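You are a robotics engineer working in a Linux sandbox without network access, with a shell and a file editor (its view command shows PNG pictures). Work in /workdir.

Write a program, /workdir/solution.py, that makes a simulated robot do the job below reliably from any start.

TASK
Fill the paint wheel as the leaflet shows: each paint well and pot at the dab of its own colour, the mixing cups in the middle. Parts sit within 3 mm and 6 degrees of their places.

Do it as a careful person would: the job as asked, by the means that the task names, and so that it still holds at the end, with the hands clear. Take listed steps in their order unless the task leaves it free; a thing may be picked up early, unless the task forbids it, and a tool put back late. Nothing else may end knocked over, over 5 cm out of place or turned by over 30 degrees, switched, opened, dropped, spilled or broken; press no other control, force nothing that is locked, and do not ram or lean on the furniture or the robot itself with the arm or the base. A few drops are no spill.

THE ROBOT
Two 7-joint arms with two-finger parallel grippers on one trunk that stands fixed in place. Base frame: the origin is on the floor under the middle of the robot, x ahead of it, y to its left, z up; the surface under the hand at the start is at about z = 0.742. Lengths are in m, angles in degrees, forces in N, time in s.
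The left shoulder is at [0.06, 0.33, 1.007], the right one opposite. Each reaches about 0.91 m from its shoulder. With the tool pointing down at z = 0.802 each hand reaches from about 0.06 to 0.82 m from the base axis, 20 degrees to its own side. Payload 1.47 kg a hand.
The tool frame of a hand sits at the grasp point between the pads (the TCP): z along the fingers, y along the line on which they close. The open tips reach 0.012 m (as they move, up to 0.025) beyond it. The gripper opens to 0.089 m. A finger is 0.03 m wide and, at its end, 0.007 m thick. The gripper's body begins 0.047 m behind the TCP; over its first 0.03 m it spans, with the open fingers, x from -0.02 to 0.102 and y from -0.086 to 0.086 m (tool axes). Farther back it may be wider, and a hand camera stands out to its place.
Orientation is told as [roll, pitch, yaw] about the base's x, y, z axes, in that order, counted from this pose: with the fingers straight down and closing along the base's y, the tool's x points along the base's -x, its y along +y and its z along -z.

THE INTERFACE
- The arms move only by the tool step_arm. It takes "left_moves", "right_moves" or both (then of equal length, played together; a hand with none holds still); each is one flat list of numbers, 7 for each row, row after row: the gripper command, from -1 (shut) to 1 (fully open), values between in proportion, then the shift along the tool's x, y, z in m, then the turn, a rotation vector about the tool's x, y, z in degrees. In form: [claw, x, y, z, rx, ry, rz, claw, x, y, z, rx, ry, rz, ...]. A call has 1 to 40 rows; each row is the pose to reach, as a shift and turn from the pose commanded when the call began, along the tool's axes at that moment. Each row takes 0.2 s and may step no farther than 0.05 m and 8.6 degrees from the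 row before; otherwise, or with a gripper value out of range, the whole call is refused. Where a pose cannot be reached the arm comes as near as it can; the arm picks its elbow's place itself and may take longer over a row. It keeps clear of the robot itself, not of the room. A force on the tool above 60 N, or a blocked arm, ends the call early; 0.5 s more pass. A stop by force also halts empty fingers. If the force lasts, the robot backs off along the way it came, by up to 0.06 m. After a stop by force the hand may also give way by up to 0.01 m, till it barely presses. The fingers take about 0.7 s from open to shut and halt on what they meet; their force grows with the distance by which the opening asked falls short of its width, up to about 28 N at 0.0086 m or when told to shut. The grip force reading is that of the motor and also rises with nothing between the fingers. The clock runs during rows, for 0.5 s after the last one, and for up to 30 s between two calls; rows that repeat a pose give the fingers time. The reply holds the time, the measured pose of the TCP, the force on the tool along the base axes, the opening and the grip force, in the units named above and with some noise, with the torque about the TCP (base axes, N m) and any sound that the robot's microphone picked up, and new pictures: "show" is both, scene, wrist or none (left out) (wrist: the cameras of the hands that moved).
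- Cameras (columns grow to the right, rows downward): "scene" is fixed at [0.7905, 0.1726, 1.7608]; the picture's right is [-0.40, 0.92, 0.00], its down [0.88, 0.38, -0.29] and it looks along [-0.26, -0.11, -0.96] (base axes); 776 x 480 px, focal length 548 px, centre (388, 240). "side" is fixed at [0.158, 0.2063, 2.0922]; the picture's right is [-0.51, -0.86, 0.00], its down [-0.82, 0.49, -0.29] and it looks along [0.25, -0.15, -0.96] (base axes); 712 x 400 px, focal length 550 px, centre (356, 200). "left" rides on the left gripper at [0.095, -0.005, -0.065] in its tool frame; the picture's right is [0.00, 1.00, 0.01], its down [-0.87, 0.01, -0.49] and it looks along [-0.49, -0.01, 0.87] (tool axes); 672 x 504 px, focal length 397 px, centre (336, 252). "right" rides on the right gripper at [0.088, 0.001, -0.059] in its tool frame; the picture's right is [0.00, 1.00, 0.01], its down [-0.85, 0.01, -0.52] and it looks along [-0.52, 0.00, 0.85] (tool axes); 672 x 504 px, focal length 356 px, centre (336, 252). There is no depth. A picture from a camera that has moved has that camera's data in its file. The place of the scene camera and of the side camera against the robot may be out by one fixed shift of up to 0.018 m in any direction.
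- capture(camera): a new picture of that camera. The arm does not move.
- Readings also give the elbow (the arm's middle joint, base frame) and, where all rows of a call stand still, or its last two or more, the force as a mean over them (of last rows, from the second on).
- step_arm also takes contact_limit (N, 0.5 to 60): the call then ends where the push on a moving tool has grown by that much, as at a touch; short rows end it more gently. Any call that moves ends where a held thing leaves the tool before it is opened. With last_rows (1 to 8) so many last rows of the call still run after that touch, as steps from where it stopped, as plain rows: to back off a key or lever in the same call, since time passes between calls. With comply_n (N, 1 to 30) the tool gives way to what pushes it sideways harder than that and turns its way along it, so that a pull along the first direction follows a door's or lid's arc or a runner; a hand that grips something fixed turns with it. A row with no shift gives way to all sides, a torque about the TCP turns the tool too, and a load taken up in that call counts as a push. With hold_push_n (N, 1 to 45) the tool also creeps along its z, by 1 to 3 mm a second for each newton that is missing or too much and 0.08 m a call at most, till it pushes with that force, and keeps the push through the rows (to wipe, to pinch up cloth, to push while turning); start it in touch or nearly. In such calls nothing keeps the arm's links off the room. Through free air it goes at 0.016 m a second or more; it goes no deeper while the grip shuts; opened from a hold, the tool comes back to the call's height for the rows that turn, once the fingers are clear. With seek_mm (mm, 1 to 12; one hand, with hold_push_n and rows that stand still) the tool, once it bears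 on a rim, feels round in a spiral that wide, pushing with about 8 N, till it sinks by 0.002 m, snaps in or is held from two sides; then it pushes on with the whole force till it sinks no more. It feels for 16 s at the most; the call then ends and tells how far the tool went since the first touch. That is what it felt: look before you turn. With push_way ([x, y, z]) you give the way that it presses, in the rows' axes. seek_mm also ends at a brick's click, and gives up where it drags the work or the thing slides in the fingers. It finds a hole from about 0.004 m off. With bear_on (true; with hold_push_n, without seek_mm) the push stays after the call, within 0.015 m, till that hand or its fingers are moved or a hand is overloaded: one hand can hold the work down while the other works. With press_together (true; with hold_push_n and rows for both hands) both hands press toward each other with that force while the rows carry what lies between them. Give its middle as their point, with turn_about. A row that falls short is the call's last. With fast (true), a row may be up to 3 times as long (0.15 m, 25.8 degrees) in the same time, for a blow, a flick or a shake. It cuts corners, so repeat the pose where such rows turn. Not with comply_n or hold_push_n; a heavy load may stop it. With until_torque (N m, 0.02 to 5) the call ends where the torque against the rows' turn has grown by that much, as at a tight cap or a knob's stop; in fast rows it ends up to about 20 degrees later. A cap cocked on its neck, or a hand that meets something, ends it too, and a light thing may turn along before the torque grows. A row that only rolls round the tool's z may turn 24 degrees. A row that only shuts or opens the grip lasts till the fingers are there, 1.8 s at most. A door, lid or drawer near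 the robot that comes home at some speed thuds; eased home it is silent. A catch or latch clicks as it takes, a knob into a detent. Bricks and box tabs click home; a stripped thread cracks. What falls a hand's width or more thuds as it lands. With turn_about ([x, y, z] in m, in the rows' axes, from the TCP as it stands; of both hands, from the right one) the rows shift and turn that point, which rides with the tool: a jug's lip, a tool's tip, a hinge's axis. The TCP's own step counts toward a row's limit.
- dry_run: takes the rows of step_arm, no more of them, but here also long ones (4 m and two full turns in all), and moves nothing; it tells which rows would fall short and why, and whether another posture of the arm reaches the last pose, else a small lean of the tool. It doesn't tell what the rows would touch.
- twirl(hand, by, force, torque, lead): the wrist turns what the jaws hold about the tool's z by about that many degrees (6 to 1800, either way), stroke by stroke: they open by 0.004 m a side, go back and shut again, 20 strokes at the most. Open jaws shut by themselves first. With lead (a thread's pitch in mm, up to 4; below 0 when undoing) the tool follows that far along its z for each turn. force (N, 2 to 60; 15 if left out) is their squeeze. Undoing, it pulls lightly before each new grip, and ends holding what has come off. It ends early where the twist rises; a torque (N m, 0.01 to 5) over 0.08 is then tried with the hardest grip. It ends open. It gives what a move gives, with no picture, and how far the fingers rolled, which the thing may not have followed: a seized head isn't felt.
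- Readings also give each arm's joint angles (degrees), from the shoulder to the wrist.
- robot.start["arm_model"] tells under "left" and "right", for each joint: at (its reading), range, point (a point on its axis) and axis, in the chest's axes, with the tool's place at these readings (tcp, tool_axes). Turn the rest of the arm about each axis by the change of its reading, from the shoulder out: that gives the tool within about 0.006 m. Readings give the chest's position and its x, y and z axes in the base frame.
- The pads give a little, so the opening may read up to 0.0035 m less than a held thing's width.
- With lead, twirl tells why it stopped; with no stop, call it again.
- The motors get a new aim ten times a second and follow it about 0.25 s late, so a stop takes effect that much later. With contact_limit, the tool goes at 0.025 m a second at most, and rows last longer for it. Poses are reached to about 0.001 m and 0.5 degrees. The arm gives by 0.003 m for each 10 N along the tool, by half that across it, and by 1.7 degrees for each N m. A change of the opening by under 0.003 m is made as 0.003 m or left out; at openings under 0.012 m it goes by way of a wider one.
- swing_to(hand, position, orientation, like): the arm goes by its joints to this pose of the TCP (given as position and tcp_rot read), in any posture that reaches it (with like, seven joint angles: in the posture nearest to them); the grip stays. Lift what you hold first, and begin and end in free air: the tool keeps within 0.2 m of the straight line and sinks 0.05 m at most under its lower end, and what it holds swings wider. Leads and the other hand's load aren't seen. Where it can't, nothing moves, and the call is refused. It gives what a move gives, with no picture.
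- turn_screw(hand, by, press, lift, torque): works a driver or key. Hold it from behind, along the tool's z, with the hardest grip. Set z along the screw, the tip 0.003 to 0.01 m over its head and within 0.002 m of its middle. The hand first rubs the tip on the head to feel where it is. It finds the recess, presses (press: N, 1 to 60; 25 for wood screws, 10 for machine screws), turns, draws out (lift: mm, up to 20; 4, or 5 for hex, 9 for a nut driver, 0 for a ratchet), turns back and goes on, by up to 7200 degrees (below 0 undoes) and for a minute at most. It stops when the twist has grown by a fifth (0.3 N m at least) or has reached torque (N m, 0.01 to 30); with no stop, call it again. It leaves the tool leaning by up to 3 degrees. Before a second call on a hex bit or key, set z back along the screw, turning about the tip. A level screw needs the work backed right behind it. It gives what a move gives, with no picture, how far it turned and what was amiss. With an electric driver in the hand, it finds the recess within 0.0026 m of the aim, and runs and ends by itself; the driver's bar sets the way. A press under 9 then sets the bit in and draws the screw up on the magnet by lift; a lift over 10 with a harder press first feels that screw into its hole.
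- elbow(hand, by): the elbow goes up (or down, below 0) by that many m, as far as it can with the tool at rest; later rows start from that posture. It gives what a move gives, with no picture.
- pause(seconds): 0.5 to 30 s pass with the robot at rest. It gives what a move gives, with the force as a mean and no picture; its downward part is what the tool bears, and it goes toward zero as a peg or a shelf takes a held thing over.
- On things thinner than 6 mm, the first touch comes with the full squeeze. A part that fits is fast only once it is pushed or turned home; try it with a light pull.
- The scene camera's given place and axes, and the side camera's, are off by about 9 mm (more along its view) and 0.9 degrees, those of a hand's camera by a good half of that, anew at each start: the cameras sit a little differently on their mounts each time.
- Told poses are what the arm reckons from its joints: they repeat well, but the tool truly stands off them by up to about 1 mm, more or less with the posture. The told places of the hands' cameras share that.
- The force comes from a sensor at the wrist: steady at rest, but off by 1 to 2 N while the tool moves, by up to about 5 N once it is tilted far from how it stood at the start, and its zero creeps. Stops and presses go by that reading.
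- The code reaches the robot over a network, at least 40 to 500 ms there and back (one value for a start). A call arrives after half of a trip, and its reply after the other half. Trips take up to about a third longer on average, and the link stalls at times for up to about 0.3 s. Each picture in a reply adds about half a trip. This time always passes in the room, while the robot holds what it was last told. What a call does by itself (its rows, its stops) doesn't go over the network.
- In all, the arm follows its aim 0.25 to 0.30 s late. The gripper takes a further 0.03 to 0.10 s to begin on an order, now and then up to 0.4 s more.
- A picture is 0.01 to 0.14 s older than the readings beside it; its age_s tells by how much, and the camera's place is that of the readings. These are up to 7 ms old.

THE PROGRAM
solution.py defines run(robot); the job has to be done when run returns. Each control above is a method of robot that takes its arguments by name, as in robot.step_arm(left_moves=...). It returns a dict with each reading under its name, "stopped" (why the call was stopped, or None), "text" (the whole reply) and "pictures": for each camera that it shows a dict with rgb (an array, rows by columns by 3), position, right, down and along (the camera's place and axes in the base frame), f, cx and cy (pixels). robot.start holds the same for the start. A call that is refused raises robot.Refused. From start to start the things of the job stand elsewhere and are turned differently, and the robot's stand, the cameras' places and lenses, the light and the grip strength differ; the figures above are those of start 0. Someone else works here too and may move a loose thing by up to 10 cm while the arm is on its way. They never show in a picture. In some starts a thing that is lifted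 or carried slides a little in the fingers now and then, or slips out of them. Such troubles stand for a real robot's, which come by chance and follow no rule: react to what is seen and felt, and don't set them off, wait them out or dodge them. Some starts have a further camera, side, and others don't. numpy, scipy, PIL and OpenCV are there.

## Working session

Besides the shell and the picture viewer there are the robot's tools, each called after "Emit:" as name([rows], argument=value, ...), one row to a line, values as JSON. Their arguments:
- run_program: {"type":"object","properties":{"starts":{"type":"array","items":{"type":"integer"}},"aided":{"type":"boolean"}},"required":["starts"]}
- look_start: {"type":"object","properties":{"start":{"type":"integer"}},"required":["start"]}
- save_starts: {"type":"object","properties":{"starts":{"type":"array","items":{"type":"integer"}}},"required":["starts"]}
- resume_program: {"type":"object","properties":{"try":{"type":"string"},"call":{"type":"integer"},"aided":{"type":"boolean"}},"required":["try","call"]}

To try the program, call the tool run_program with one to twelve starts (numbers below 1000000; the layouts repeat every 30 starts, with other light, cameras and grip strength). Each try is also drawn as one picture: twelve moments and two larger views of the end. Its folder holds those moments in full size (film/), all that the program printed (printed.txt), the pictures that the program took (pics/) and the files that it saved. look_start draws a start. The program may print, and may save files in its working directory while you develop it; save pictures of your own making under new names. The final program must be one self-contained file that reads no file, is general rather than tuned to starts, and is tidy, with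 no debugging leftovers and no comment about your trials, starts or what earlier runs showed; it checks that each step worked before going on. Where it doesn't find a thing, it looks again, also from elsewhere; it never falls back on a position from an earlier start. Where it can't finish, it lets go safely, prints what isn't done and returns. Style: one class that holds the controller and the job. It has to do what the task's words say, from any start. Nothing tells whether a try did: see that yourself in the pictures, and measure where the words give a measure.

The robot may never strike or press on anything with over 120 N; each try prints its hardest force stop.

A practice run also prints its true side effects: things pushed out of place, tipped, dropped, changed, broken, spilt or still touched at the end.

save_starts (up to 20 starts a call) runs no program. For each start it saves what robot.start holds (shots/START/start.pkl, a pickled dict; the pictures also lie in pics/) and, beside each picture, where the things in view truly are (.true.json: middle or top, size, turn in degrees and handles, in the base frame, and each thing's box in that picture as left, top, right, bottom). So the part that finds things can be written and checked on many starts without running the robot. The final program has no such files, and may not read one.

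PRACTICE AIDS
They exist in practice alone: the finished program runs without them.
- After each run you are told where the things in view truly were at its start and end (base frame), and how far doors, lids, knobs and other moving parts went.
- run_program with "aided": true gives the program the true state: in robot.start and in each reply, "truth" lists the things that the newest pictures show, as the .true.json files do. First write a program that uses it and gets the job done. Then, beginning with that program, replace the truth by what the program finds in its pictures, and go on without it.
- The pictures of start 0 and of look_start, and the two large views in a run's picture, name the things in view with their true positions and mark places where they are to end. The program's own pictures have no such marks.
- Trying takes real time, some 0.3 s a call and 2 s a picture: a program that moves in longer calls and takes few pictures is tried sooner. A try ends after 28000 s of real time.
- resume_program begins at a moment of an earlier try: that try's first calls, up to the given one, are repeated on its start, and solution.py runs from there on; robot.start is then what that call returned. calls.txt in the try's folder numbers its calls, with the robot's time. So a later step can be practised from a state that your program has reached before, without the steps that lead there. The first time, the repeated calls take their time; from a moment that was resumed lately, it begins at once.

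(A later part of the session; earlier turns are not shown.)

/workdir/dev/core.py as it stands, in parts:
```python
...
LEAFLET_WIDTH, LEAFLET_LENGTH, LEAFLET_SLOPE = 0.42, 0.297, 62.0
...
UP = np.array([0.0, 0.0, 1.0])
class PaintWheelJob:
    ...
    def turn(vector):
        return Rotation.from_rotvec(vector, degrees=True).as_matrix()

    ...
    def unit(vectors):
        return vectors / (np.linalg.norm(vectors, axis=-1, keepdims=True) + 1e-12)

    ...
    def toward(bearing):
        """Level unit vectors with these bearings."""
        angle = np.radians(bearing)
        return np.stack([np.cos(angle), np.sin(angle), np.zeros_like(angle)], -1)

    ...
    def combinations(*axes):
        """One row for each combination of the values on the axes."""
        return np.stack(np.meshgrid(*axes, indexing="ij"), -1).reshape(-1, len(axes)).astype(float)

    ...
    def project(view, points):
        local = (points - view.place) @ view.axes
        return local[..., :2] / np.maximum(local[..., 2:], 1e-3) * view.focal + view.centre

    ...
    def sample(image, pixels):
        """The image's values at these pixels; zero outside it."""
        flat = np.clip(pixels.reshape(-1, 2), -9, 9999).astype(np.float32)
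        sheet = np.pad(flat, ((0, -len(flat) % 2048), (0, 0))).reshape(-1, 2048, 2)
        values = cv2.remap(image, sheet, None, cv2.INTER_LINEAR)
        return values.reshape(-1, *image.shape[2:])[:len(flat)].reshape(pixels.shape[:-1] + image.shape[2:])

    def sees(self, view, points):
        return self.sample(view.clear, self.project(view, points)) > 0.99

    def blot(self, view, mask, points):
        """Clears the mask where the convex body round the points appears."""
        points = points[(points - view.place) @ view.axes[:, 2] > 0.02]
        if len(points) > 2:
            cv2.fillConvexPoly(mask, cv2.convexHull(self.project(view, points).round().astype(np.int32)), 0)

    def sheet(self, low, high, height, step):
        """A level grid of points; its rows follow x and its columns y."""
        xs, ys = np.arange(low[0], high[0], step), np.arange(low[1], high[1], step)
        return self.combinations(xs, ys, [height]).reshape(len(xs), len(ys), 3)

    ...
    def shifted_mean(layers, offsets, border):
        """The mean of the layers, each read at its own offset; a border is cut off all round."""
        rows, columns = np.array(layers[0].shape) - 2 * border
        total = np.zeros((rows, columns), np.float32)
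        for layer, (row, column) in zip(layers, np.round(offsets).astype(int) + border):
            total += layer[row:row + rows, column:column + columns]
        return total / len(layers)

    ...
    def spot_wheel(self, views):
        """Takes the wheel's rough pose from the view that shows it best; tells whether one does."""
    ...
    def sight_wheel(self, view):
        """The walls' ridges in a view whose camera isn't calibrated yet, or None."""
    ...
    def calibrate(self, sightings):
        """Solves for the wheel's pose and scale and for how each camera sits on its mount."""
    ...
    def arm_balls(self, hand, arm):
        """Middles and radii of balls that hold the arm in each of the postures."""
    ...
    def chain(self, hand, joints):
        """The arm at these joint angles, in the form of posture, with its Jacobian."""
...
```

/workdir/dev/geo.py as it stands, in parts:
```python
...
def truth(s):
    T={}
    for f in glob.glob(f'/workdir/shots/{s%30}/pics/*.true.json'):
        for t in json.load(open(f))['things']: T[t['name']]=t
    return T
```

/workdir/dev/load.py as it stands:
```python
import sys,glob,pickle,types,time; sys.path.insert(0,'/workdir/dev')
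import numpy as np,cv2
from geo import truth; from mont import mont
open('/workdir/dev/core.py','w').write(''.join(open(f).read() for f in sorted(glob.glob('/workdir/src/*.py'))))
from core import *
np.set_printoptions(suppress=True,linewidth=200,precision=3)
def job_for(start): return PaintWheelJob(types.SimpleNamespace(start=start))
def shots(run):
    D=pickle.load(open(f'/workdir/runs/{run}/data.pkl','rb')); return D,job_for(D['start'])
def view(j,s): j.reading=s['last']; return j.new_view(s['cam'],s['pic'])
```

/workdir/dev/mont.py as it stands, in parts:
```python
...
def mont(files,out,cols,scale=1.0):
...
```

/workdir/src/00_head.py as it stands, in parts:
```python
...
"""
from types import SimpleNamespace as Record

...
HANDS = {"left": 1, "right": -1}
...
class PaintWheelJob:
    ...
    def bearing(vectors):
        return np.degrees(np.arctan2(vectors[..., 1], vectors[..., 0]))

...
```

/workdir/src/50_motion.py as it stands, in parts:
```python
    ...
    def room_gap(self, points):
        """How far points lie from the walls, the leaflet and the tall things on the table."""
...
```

View /workdir/view/a.png

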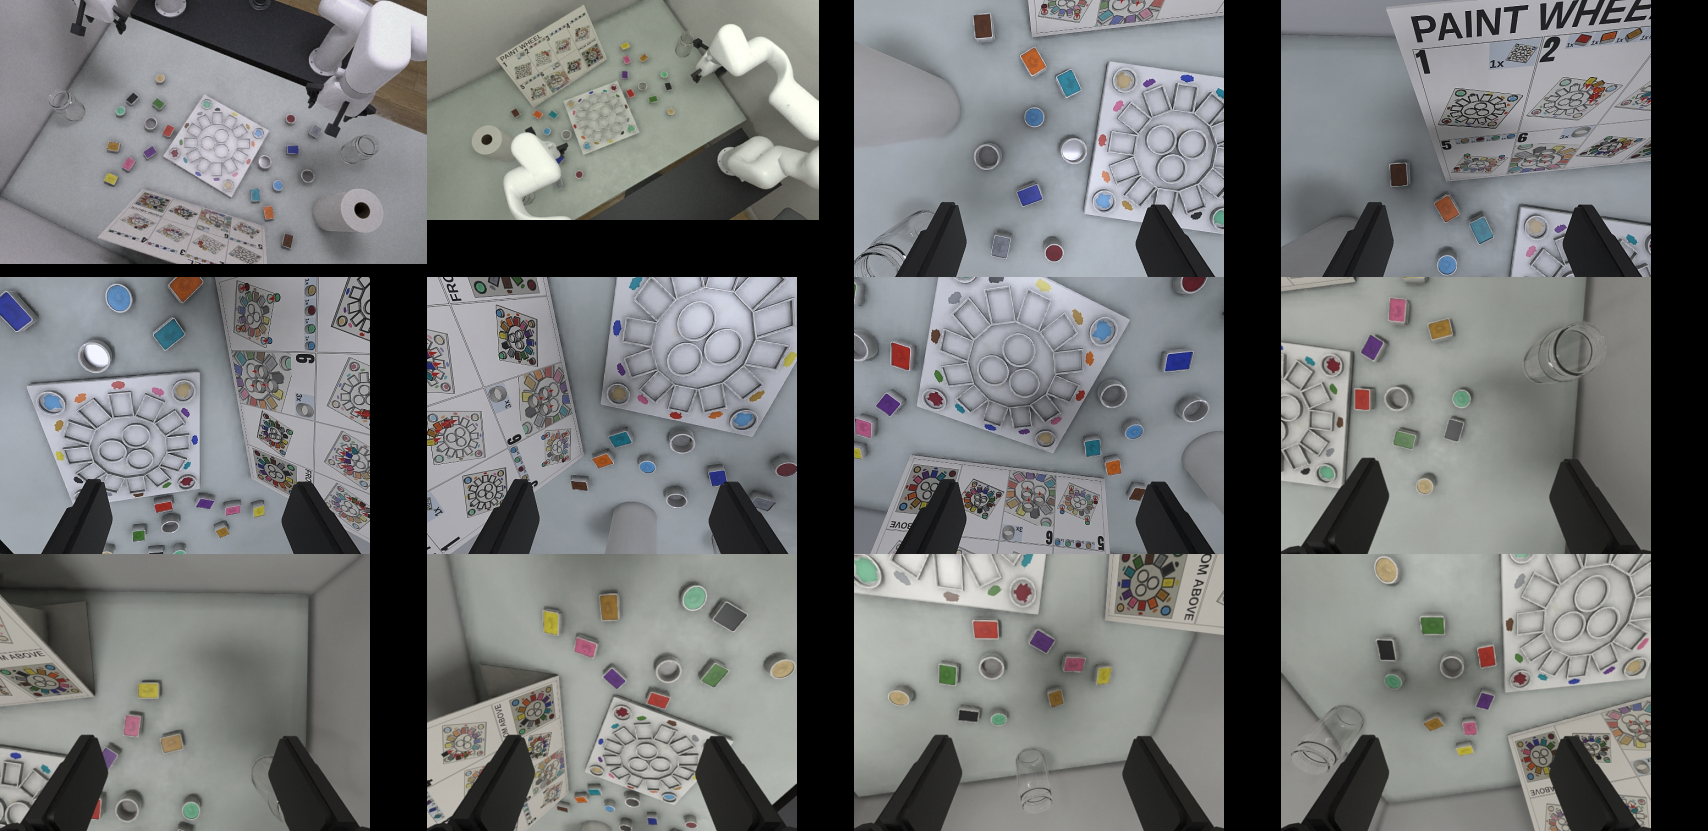

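Emit:
run_program(starts=[8], aided=true)

```text
start 8: the program ran to its end; ended at 93 s after 61 calls; force stops 0; side effects: none; picture: runs/008_start8/film.png
truly, at the start (base frame, m): paint wheel base middle [0.718, -0.041, 0.742], turned -100.0 degrees; lemon yellow paint well middle [0.789, -0.273, 0.742], turned -97.0 degrees; ochre paint well middle [0.923, 0.261, 0.742], turned -14.0 degrees; orange paint well middle [0.682, -0.251, 0.742], turned 45.0 degrees; scarlet paint well middle [0.52, -0.507, 0.742], turned 4.0 degrees; rose paint well middle [0.467, 0.216, 0.742], turned -139.0 degrees; violet paint well middle [0.508, -0.37, 0.742], turned -27.0 degrees; ultramarine paint well middle [0.734, -0.349, 0.742], turned 71.0 degrees; turquoise paint well middle [0.662, 0.236, 0.742], turned 126.0 degrees; sap green paint well middle [0.833, 0.136, 0.742], turned 161.0 degrees; umber paint well middle [0.555, 0.093, 0.742], turned -81.0 degrees; pale grey paint well middle [0.524, -0.211, 0.742], turned 100.0 degrees; lamp black paint well middle [0.561, 0.34, 0.742], turned -157.0 degrees; sky blue gouache pot middle [0.543, -0.262, 0.743], turned -144.0 degrees; mint green gouache pot middle [0.733, -0.218, 0.743], turned 129.0 degrees; crimson gouache pot middle [0.396, -0.184, 0.743], turned -49.0 degrees
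truly, at the end (base frame, m): paint wheel base middle [0.718, -0.041, 0.742], turned -100.0 degrees; lemon yellow paint well middle [0.789, -0.273, 0.742], turned -97.0 degrees; ochre paint well middle [0.923, 0.261, 0.742], turned -14.0 degrees; orange paint well middle [0.682, -0.251, 0.742], turned 45.0 degrees; scarlet paint well middle [0.52, -0.507, 0.742], turned 4.0 degrees; rose paint well middle [0.467, 0.216, 0.742], turned -139.0 degrees; violet paint well middle [0.508, -0.37, 0.742], turned -27.0 degrees; ultramarine paint well middle [0.734, -0.349, 0.742], turned 71.0 degrees; turquoise paint well middle [0.662, 0.236, 0.742], turned 126.0 degrees; sap green paint well middle [0.833, 0.136, 0.742], turned 161.0 degrees; umber paint well middle [0.555, 0.093, 0.742], turned -81.0 degrees; pale grey paint well middle [0.524, -0.211, 0.742], turned 100.0 degrees; lamp black paint well middle [0.561, 0.34, 0.742], turned -157.0 degrees; sky blue gouache pot middle [0.543, -0.262, 0.743], turned -144.0 degrees; mint green gouache pot middle [0.733, -0.218, 0.743], turned 129.0 degrees; crimson gouache pot middle [0.396, -0.184, 0.743], turned -49.0 degrees
4, -92.7, 91.5, -46.4, 87.0, -142.3] []
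elbow0.01 l (158, np.float64(-71.8)) -> (152, np.float64(-64.6)) t 1.0 0.0 None [128.5, -44.1, -94.7, 91.8, -44.1, 85.5, -143.6] []
like [  27.7   -7.3    0.6  116.1    0.1   71.2 -151.7]
swing r (-4, np.float64(-0.2)) -> (0, np.float64(-0.1)) t 0.9 0.1 None [27.7, -7.3, 0.6, 116.1, 0.1, 71.2, -151.7] []
like [ 188.7  -13.5 -180.9   94.7    0.4   71.2 -172. ]
swing l (152, np.float64(-64.6)) -> (24, np.float64(-1.6)) t 2.0 0.4 None [167.6, -15.1, -156.4, 94.5, -6.2, 71.7, -167.5] []
like [ 184.9    7.5 -180.   116.6   -0.2   71.   -81.5]
swing l (-30, np.float64(-1.4)) -> (-36, np.float64(-2.2)) t 0.9 0.4 None [139.0, 10.6, -137.4, 116.5, 7.4, 71.5, -87.8] []
like [ 180.4   27.  -180.4  130.6   -0.1   76.4    0.3]
swing l (-147, np.float64(-32.0)) -> (-32, np.float64(-1.4)) t 1.6 0.6 None [166.1, 28.0, -169.0, 130.5, 5.7, 76.8, -5.4] []
like [ 184.1   21.  -179.6  134.6   -3.3   41.9    6.5]
swing l (-80, np.float64(-10.1)) -> (-92, np.float64(-13.0)) t 0.9 0.6 None [141.1, 27.6, -141.6, 133.8, 23.5, 44.9, -13.4] []
like [ 184.6  -17.9 -179.9   94.1   -4.3   36.     7.2]
swing l (73, np.float64(-13.0)) -> (22, np.float64(-1.3)) t 1.5 0.9 None [169.5, -18.9, -162.4, 93.6, -13.1, 37.1, 12.6] []
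like [ 192.3   -9.7 -180.5   95.5   -2.    64.6   92.8]
swing l (37, np.float64(-2.6)) -> (19, np.float64(-0.8)) t 1.2 0.5 None [168.3, -10.8, -154.0, 95.4, -7.5, 65.0, 96.2] []
like [ 198.7  -11.5 -180.2   92.8   -3.4   66.1   11.6]
swing l (67, np.float64(-10.2)) -> (29, np.float64(-2.3)) t 1.3 0.5 None [169.4, -13.7, -146.7, 92.5, -12.0, 67.3, 16.9] []
like [ 204.7  -13.9 -180.    89.3   -4.8   67.4  -63.5]
swing l (83, np.float64(-17.5)) -> (42, np.float64(-4.3)) t 1.3 0.5 None [171.3, -17.8, -140.0, 88.8, -17.5, 69.5, -55.5] []
like [ 206.2   -1.8 -180.7  102.4    0.1   75.9 -139.6]
swing l (29, np.float64(-2.0)) -> (7, np.float64(-0.0)) t 1.6 0.4 None [165.7, -2.4, -139.3, 102.4, -1.5, 76.0, -138.4] []
like [ 194.8   15.3 -180.2  121.    -0.2   74.3  -64.2]
swing l (-95, np.float64(-14.2)) -> (-37, np.float64(-2.1)) t 1.3 0.5 None [167.8, 17.4, -156.6, 121.0, 6.9, 74.6, -70.7] []
like [ 179.3   27.  -179.6  130.6    0.3   76.7    0.1]
swing l (-116, np.float64(-19.2)) -> (-31, np.float64(-1.4)) t 1.5 0.7 None [166.3, 28.0, -169.0, 130.7, 5.3, 76.8, -4.9] []
like [ 24.7  14.1   0.   89.4  -4.6  67.7 -63.8]
swing r (-21, np.float64(-1.4)) -> (-2, np.float64(-0.1)) t 1.3 0.4 None [23.6, 14.2, 1.3, 89.3, -5.0, 67.8, -63.4] []
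```

```bash
cd /workdir && cat >> src/50_motion.py <<'E'
    def raise_elbow(self, hand):
        """Brings an elbow that has drifted aside back over the line from shoulder to wrist."""
        joints = np.array(self.reading[hand + "_joint angles"], float)
        now, goal = self.chain(hand, joints), joints + joints[2] * np.array([1, 0, -1, 0, 0, 0, 0])
        goal[0] = -HANDS[hand] * self.bearing(now.wrist[0] - self.shoulder[hand])
        for _ in range(30):
            arm = self.chain(hand, goal)
            error = np.r_[now.place[0] - arm.place[0], Rotation.from_matrix(now.axes[0] @ arm.axes[0].T).as_rotvec()]
            slopes = arm.jacobian * (1, 1, 0, 1, 1, 1, 1)
            goal += np.degrees(slopes.T @ np.linalg.solve(slopes @ slopes.T + 1e-4 * np.eye(6), error)).clip(-8, 8)
        if np.linalg.norm(arm.elbow - now.elbow) < 0.018 and abs(joints[2]) < 25:
            return
        balls = [self.arm_balls(hand, self.chain(hand, each)) for each in np.linspace(joints, goal, 9)]
        gaps = [min((self.room_gap(middles) - radii).min(), (middles[..., 2] - radii).min() - self.table - 0.04)
                for middles, radii in balls]
        if min(gaps) > min(gaps[0] - 0.003, 0.012):
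            with suppress(self.robot.Refused):
                self.reading = self.robot.swing_to(hand=hand, position=self.reading[hand + "_position"],
                                                   orientation=self.reading[hand + "_tcp_rot"], like=goal.tolist())

E
sed -i 's/^from types import SimpleNamespace as Record/from contextlib import suppress\nfrom types import SimpleNamespace as Record/' src/00_head.py
cd dev; python3 - <<'E'
from load import *
for s in list(range(30))+[31,32,38,62,68,92]:
    d=pickle.load(open(f'../shots/{s}/start.pkl','rb'));j=job_for(d);j.robot.Refused=KeyError;j.table=0
    for h in HANDS:
        def sw(hand,position,orientation,like):
            q=np.array(d[h+'_joint angles']);P=np.array([j.chain(h,e).place[0] for e in np.linspace(q,like,21)]);P-=P[0]
            B=[(lambda m,r:(HANDS[h]*m[0,:,1]+r).max())(*j.arm_balls(h,j.chain(h,e))) for e in np.linspace(q,like,21)]
            if abs(P).max()>.02 or (h=='right' and B[0]>.53): print(s,h[0],d[h+'_position'],q.round(),np.round(like),abs(P).max(0).round(3),P[:,2].min().round(3),np.round([B[0],max(B),B[-1]],3))
            return d
        j.robot.swing_to=sw; j.raise_elbow(h)
E
```

```text
2 r [0.5255, -0.3083, 1.012] [  99.  -36.  -78.  110.  -35.   81. -150.] [   3.   -2.    0.  112.   -0.   70. -177.] [0.02  0.014 0.095] 0.0 [0.593 0.593 0.455]
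5 r [0.3805, -0.2639, 1.0837] [-57. -49.  43. 123.  31.  96. 158.] [ 12. -29.   0. 125.   0.  84. 192.] [0.02  0.005 0.032] 0.0 [0.346 0.475 0.475]
6 l [0.4645, 0.2627, 1.0097] [  91.  -41.  -64.  121.  -36.   82. -140.] [   9.  -13.    0.  123.    0.   69. -171.] [0.015 0.012 0.064] 0.0 [0.608 0.608 0.459]
8 l [0.6015, 0.2522, 0.9963] [ 128.  -46.  -93.   92.  -46.   87. -142.] [   8.   14.    0.   95.    0.   71. -172.] [0.055 0.045 0.223] 0.0 [0.564 0.576 0.439]
11 l [0.4126, 0.2099, 1.0316] [  92.  -43.  -54.  124.  -34.   85. -130.] [  19.  -21.    0.  127.   -0.   74. -161.] [0.014 0.011 0.045] 0.0 [0.605 0.605 0.471]
15 r [0.547, -0.2226, 0.9784] [ 120.  -42.  -87.  106.  -42.   80. -137.] [  12.    5.    0.  109.    0.   66. -168.] [0.024 0.028 0.151] -0.0 [0.574 0.578 0.439]
17 r [0.3993, -0.2341, 1.0865] [  89.  -45.  -48.  118.  -32.   95. -132.] [  16.  -24.    0.  121.    0.   83. -164.] [0.02  0.01  0.038] 0.0 [0.61  0.61  0.474]
20 l [0.4556, 0.2782, 0.9904] [  88.  -43.  -63.  126.  -38.   80. -140.] [   7.  -14.    0.  128.    0.   66. -173.] [0.013 0.011 0.063] 0.0 [0.62  0.62  0.459]
21 r [0.3882, -0.2518, 1.0825] [  64.  -36.  -36.  123.  -20.   88. -146.] [  13.  -27.    0.  124.    0.   84. -167.] [0.007 0.003 0.014] 0.0 [0.58  0.58  0.476]
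22 r [0.4985, -0.3457, 1.0514] [  87.  -37.  -68.  110.  -34.   87. -154.] [  -2.   -8.    0.  112.   -0.   76. -182.] [0.023 0.01  0.073] 0.0 [0.604 0.604 0.458]
24 r [0.4211, -0.4508, 1.0357] [-70. -27.  42. 124.  18.  78. 144.] [-19. -19.   0. 125.  -0.  74. 161.] [0.004 0.003 0.016] 0.0 [0.534 0.534 0.534]
25 r [0.4209, -0.1924, 1.0736] [  93.  -36.  -52.  116.  -28.   88. -133.] [  21.  -18.    0.  118.   -0.   80. -159.] [0.014 0.009 0.038] 0.0 [0.578 0.578 0.468]
26 r [0.5578, -0.2209, 0.9746] [ -56.   27.   80.  106.  -28.   72. -147.] [  12.    7.    0.  107.   -0.   66. -168.] [0.012 0.006 0.053] -0.053 [0.533 0.533 0.436]
27 r [0.4414, -0.2136, 1.0141] [  92.  -37.  -60.  123.  -32.   80. -135.] [  17.  -15.    0.  125.   -0.   70. -163.] [0.01  0.009 0.048] 0.0 [0.589 0.589 0.462]
28 l [0.4167, 0.2011, 1.0884] [  82.  -32.  -46.  115.  -22.   88. -139.] [  20.  -19.    0.  116.   -0.   83. -160.] [0.01  0.005 0.024] 0.0 [0.565 0.565 0.469]
29 r [0.3966, -0.2963, 1.0498] [  36.  -31.  -24.  129.  -12.   80. -162.] [   6.  -28.    0.  129.   -0.   78. -174.] [0.002 0.    0.005] 0.0 [0.535 0.535 0.465]
31 r [0.4087, -0.2169, 1.0759] [  89.  -41.  -49.  119.  -30.   91. -133.] [  18.  -22.    0.  121.   -0.   81. -162.] [0.016 0.009 0.037] 0.0 [0.598 0.598 0.473]
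38 l [0.3955, 0.2402, 1.0645] [  75.  -39.  -43.  124.  -25.   87. -140.] [  15.  -26.    0.  126.    0.   80. -165.] [0.01  0.005 0.023] 0.0 [0.596 0.596 0.475]
38 r [0.4201, -0.1951, 1.0487] [  66.  -24.  -37.  122.  -15.   78. -146.] [  21.  -18.    0.  122.    0.   76. -159.] [0.003 0.002 0.011] 0.0 [0.534 0.534 0.468]
62 r [0.411, -0.2116, 1.0701] [  90.  -40.  -50.  119.  -30.   90. -133.] [  19.  -21.    0.  121.   -0.   80. -161.] [0.015 0.009 0.037] -0.0 [0.595 0.595 0.472]
92 r [0.4071, -0.2204, 1.0853] [  90.  -42.  -49.  117.  -31.   93. -132.] [  17.  -22.    0.  119.    0.   83. -162.] [0.019 0.01  0.039] 0.0 [0.6   0.6   0.473]
```

```bash
cd /workdir && python3 - <<'E'
s=open('src/50_motion.py').read()
s=s[:s.index('    def raise_elbow')]+'''    def solve_joints(self, hand, joints, target, movable=1):
        """Joint angles near the given ones that put the tool where the target arm has it."""
        for _ in range(30):
            arm = self.chain(hand, joints)
            error = np.r_[target.place[0] - arm.place[0],
                          Rotation.from_matrix(target.axes[0] @ arm.axes[0].T).as_rotvec()]
            slopes = arm.jacobian * movable
            change = slopes.T @ np.linalg.solve(slopes @ slopes.T + 1e-4 * np.eye(6), error)
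            joints = joints + np.degrees(change).clip(-8, 8)
        return joints

    def raise_elbow(self, hand):
        """Brings an elbow that has drifted aside back over the line from shoulder to wrist."""
        joints = np.array(self.reading[hand + "_joint angles"], float)
        now = self.chain(hand, joints)
        outward = -HANDS[hand] * self.bearing(now.wrist[0] - self.shoulder[hand])
        goal = self.solve_joints(hand, np.r_[outward, joints[1], 0, joints[3:]], now, (1, 1, 0, 1, 1, 1, 1))
        if np.linalg.norm(self.chain(hand, goal).elbow - now.elbow) < 0.018 and abs(joints[2]) < 25:
            return
        for stage in np.linspace(joints, goal, int(abs(goal - joints).max() / 40) + 2)[1:]:
            stage = self.solve_joints(hand, stage, now).clip(-168, 168)
            balls = [self.arm_balls(hand, self.chain(hand, each)) for each in np.linspace(joints, stage, 7)]
            gaps = [np.minimum(self.room_gap(middles) - radii, middles[..., 2] - radii - self.table - 0.04).min()
                    for middles, radii in balls]
            if min(gaps) < min(gaps[0] - 0.012, 0.005):
                return
            orientation = Rotation.from_matrix(self.chain(hand, stage).axes[0] * (-1, 1, -1))
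            with suppress(self.robot.Refused):
                self.reading = self.robot.swing_to(
                    hand=hand, position=self.reading[hand + "_position"],
                    orientation=orientation.as_euler("xyz", degrees=True).tolist(), like=stage.tolist())
            joints = np.array(self.reading[hand + "_joint angles"], float)

'''
open('src/50_motion.py','w').write(s)
E
cat > dev/t1.py <<'E'
from load import *
for run in sys.argv[1:]:
    D,j=shots(run);T=truth(int(run.split('start')[1]));b=T['paint wheel base']
    S=[s for s in D['shots'] if s['tag']!='grip' and not s['last']['stopped'] or s['cam'] in('scene','side')]
    S+=[dict(cam=c,pic=p,last=D['start'],tag='start') for c,p in D['start']['pictures'].items()]
    V=[view(j,s) for s in S];t=time.time()
    j.spot_wheel(V[:1])
    G=[j.sight_wheel(v) for v in V];print(run,[len(g.ridges.points) if g else None for g in G],round(time.time()-t,1))
    j.calibrate([g for g in G if g]);print((j.wheel[0]*1000).round(1),b['centre'],round(j.table,4),b['foot_top_z'],round(j.scale*.27,4),b['size'][0],round(time.time()-t,1))
    V=[view(j,s) for s in S];pickle.dump((vars(j),V),open(f'/workdir/runs/{run}/cal.pkl','wb'))
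E
cat >> dev/load.py <<'E'
def cal(run):
    d,V=pickle.load(open(f'/workdir/runs/{run}/cal.pkl','rb')); j=job_for(d['robot'].start); vars(j).update(d); return j,V
E
cd dev && python3 t1.py 007_start0 008_start8 006_start2 006_start18 006_start27 005_start1
```

```text
007_start0 [316, None, 293, None, 340, 298, 356, 150, None, 329, None, 293, 321, 325, 375, 109] 0.8
[528.7  73.9 755.7] [0.529, 0.074, 0.752] 0.7435 [0.742, 0.761] 0.2736 0.274 1.5
008_start8 [318, 327, None, 105, 376, 127, 370, 125, 152, 379, 243, 339, 208, 364, 225, 321] 0.7
[718.5 -41.9 743.9] [0.718, -0.041, 0.742] 0.7324 [0.733, 0.751] 0.2596 0.259 1.6
006_start2 [335, 346, 119, 356, 72, 317, 343, 337, 346, None, 96, 99, 329, 337, 342, 353, 326, 141, 360, 352] 0.9
[686.8  67.2 750.1] [0.687, 0.067, 0.749] 0.7389 [0.74, 0.758] 0.2522 0.252 2.4
006_start18 [304, 343, None, 109, 92, 327, 350, 335, 333, 262, 111, 329, 348, 345, 325, 192, 156, 367, 347] 0.8
[667.4 -57.1 756.7] [0.668, -0.058, 0.754] 0.7454 [0.745, 0.763] 0.2549 0.255 2.0
006_start27 [None, 359, 147, 76, 102, 335, 345, 330, 327, 88, 315, 93, 311, 325, 322, 352, None, 297, 288, 359] 0.9
[673.4 -49.8 745.7] [0.674, -0.049, 0.741] 0.7339 [0.732, 0.751] 0.2639 0.264 2.0
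005_start1 [344, 346, 245, 364, 310, 372, 308, 145, 143, 160, 237, 358, 301, 372, 306, 182, 142, 194, 345, 306, 303, 346] 1.0
[623.3  28.5 754.1] [0.624, 0.028, 0.752] 0.7423 [0.742, 0.761] 0.2657 0.266 2.9
```

```bash
cd /workdir && cat > src/30_room.py <<'E'
    # ------------------------------------------------------------------ the room

    @staticmethod
    def structure(view):
        """The picture's structure tensor, scaled so that a clean edge has trace one."""
        logs = cv2.GaussianBlur(np.log(view.rgb + 30), (0, 0), 1.2)
        across, down = cv2.Sobel(logs, -1, 1, 0), cv2.Sobel(logs, -1, 0, 1)
        tensor = cv2.GaussianBlur(np.stack([across ** 2, across * down, down ** 2], 2).sum(3), (0, 0), 1.8)
        trace = tensor[..., :1] + tensor[..., 2:]
        return tensor / (trace + 5 * np.percentile(trace, 30) + 1e-4)

    def edge_strength(self, view, points, way):
        """From 0 to 1, how clearly the view shows an edge that runs this way through each point."""
        pixels = self.project(view, points)
        x, y = np.moveaxis(self.unit(self.project(view, points + 0.002 * way) - pixels), -1, 0)
        xx, xy, yy = np.moveaxis(self.sample(view.structure, pixels), -1, 0)
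        return np.maximum(xx + yy - 4 * (xx * x * x + 2 * xy * x * y + yy * y * y), 0)

    def leaflet_points(self, sideways, upward):
        """Points of the leaflet in its own frame, by fractions of its half width and length."""
        run, rise = self.toward(LEAFLET_SLOPE)[:2] * LEAFLET_LENGTH
        return self.combinations(sideways, upward) @ np.array([(0, LEAFLET_WIDTH / 2, 0), (run, 0, rise)])

    def find_leaflet(self, views):
        """Finds the leaflet behind the wheel by its four edges."""
        step, border = 0.004, 66
        low, high = self.wheel[0][:2] + (0.08, -0.3), self.wheel[0][:2] + (0.36, 0.3)
        grid = self.sheet(low - border * step, high + border * step, self.table, step)
        level, sloping = self.unit(self.leaflet_points([1], [0])[0]), self.unit(self.leaflet_points([0], [1])[0])
        pieces = [(self.leaflet_points(np.linspace(-0.95, 0.95, 12), [end]), level) for end in (0, 1)]
        pieces += [(self.leaflet_points((-1, 1), [height]), sloping) for height in np.linspace(0.05, 0.95, 8)]
        layers = []
        for points, way in pieces:
            spots = grid + points[0, 2] * UP
            shown = np.array([self.sees(view, spots) for view in views])
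            strength = np.array([self.edge_strength(view, spots, way) for view in views])
            layers += [(strength * shown).sum(0) / (shown.sum(0) + 1)] * len(points)
        points, best = np.vstack([points for points, _ in pieces]), 0.0
        for rotation in self.turn(np.arange(-30, 31.0)[:, None] * UP):
            score = self.shifted_mean(layers, (points @ rotation.T)[:, :2] / step, border)
            row, column = np.unravel_index(score.argmax(), score.shape)
            if score.max() > best:
                best, self.leaflet = score.max(), (grid[row + border, column + border], rotation)
        return best

    def find_walls(self, views):
        """Finds the walls by the dark seam where they meet the table."""
        step, low = 0.004, np.array([0.3, -1.2])
        grid = self.sheet(low, (1.6, 1.2), self.table, step)
        dark, seen = np.zeros((2,) + grid.shape[:2], np.float32)
        for view in views:
            pixels, patch = self.project(view, grid), np.ones((9, 9))
            shown = cv2.erode(self.sample(view.clear, pixels), patch) > 0.99
            pale = cv2.GaussianBlur(self.sample(view.pale, pixels), (0, 0), 0.8)
            dark += shown * np.clip(cv2.morphologyEx(pale, cv2.MORPH_BLACKHAT, patch) / 0.06 - 0.3, 0, 1)
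            seen += shown
        walls = []
        for side in (90, 180, 270):
            lines = self.combinations(side + np.arange(-25, 25, 0.5), np.arange(0.4, 1.5, step))
            normals = self.toward(lines[:, 0])
            nearest = self.wheel[0] - normals * (normals @ self.wheel[0] + lines[:, 1])[:, None]
            spots = nearest[:, None] + np.linspace(-0.4, 0.4, 60)[:, None] * np.cross(UP, normals)[:, None]
            cells = ((spots[..., :2] - low) / step)[..., ::-1]
            score = self.sample(dark, cells).sum(1) / (self.sample(seen, cells).sum(1) + 25)
            print(side, score.max(), lines[score.argmax()])
            if score.max() > 0.38:
                walls.append((normals[score.argmax()], lines[score.argmax(), 1]))
        return walls

    def flank_strength(self, views, middles, radii, heights):
        """How clearly the views show both flanks of upright cylinders, for each radius and middle."""
        total, weight = 0.0, 0.0
        for view in views:
            sight = (middles - view.place) * (1, 1, 0)
            distance = np.linalg.norm(sight, axis=-1)
            flanks = middles + np.multiply.outer(np.outer((-1, 1), radii), np.cross(UP, self.unit(sight)))
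            spots = flanks[..., None, :] + np.asarray(heights)[:, None] * UP
            strength = self.edge_strength(view, spots, UP)
            shown = self.sees(view, spots).all(0) * np.clip(distance / 0.08 - 1, 0, 1)[..., None]
            total = total + (shown * (0.3 * strength.mean(0) + 0.7 * strength.min(0))).mean(-1)
            weight = weight + shown.mean(-1)
        return total / (weight + 0.7)

E
cd dev && cat > t2.py <<'E'
from load import *
ims=[]
for run in sys.argv[1:]:
    j,V=cal(run);t=time.time()
    for v in V: v.structure=j.structure(v)
    print(run,j.find_leaflet(V),j.leaflet[0],j.bearing(j.leaflet[1][:,0]),time.time()-t)
    C=j.leaflet[0]+j.leaflet_points((-1.05,1.05),(-.03,1.04))@j.leaflet[1].T
    for v in V: j.blot(v,v.clear,C)
    j.walls=j.find_walls(V);print(time.time()-t)
    g=j.sheet((.2,-.8),(1.1,.8),j.table,.008);R=np.arange(.016,.066,.008)
    F=j.flank_strength(V,g,R,[.035,.055,.075,.095]);print(time.time()-t)
    im=V[0].rgb[...,::-1].astype(np.uint8).copy()
    C=j.leaflet[0]+j.leaflet_points((-1,1),(0,1))@j.leaflet[1].T
    cv2.polylines(im,[j.project(V[0],C[[0,1,3,2]]).round().astype(np.int32)],True,(0,0,255))
    for n,d in j.walls:
        for p in j.project(V[0],-n*d+j.table*UP+np.linspace(-1.2,1.2,60)[:,None]*np.cross(UP,n)): cv2.circle(im,tuple(p.clip(-999,9999).astype(int).tolist()),2,(0,255,0),-1)
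    ims+=[im,cv2.resize(cv2.applyColorMap((F.max(0)[::-1,::-1]*400).clip(0,255).astype(np.uint8),cv2.COLORMAP_JET),(776,436))]
mont(ims,'/workdir/view/a.png',4,.55)
E
python3 t2.py 007_start0 008_start8 006_start2 006_start18 006_start27 005_start1
```

```text
007_start0 0.55619466 [0.757 0.122 0.743] 5.0 1.5041556358337402
90 0.864901 [89.5    0.512]
180 0.8186801 [180.      0.984]
270 0.4027717 [245.5     0.412]
1.911499261856079
5.056148529052734
008_start8 0.60699904 [ 0.87  -0.094  0.732] -9.0 1.362454891204834
90 0.54878974 [81.5    0.528]
180 0.8063636 [171.5    1.06]
270 0.4009982 [247.      0.456]
1.752779483795166
4.70522141456604
006_start2 0.59969616 [0.903 0.083 0.739] 9.0 1.6548182964324951
90 0.76669264 [103.      0.676]
180 0.8178441 [193.      1.084]
270 0.3851489 [245.    0.4]
2.031398296356201
5.67476749420166
006_start18 0.64505804 [ 0.847 -0.093  0.745] -9.999999999999998 1.6439599990844727
90 0.6472392 [80.5   0.54]
180 0.743981 [171.5     1.044]
270 0.25077766 [245.5     0.428]
2.0322585105895996
5.6450583934783936
006_start27 0.5754137 [ 0.889 -0.018  0.734] 3.0000000000000004 1.738006830215454
90 0.45024553 [95.5    0.692]
180 0.7120958 [185.      1.072]
270 0.3322813 [245.5     0.452]
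2.112933874130249
5.944685697555542
005_start1 0.64422613 [0.799 0.121 0.742] 7.0 1.8813536167144775
90 0.64861053 [95.5    0.628]
180 0.692149 [185.      1.024]
270 0.4255644 [245.    0.4]
2.2973344326019287
6.574486494064331
```

View /workdir/view/a.png

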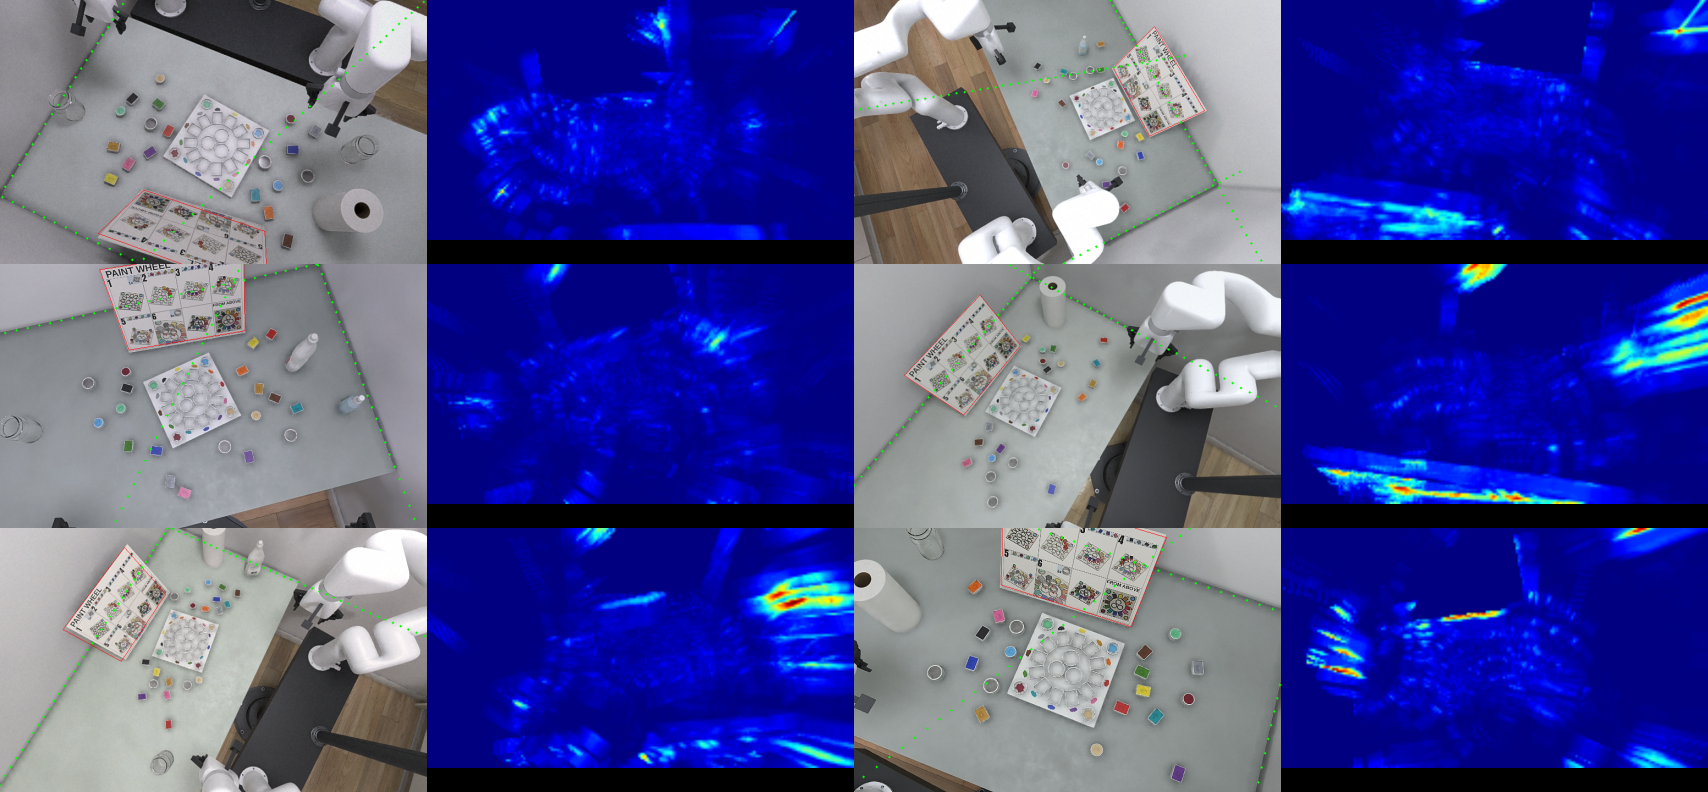

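```bash
cd /workdir/dev && python3 - <<'E'
from load import *
ims=[]
for run,idx in (('007_start0',(0,1,2,10)),('008_start8',(0,1,3,5)),('006_start2',(0,1,10,11))):
    j,V=cal(run)
    for i in idx:
        v=V[i];T=j.structure(v);tr=T[...,0]+T[...,2]
        im=v.rgb[...,::-1]*.8; im[...,2]=np.maximum(im[...,2],255*np.clip((tr-.4)/.3,0,1)*v.clear)
        ims.append(im.astype(np.uint8))
mont(ims,'/workdir/view/a.png',4,.58)
E
```

```text
(no output)
```

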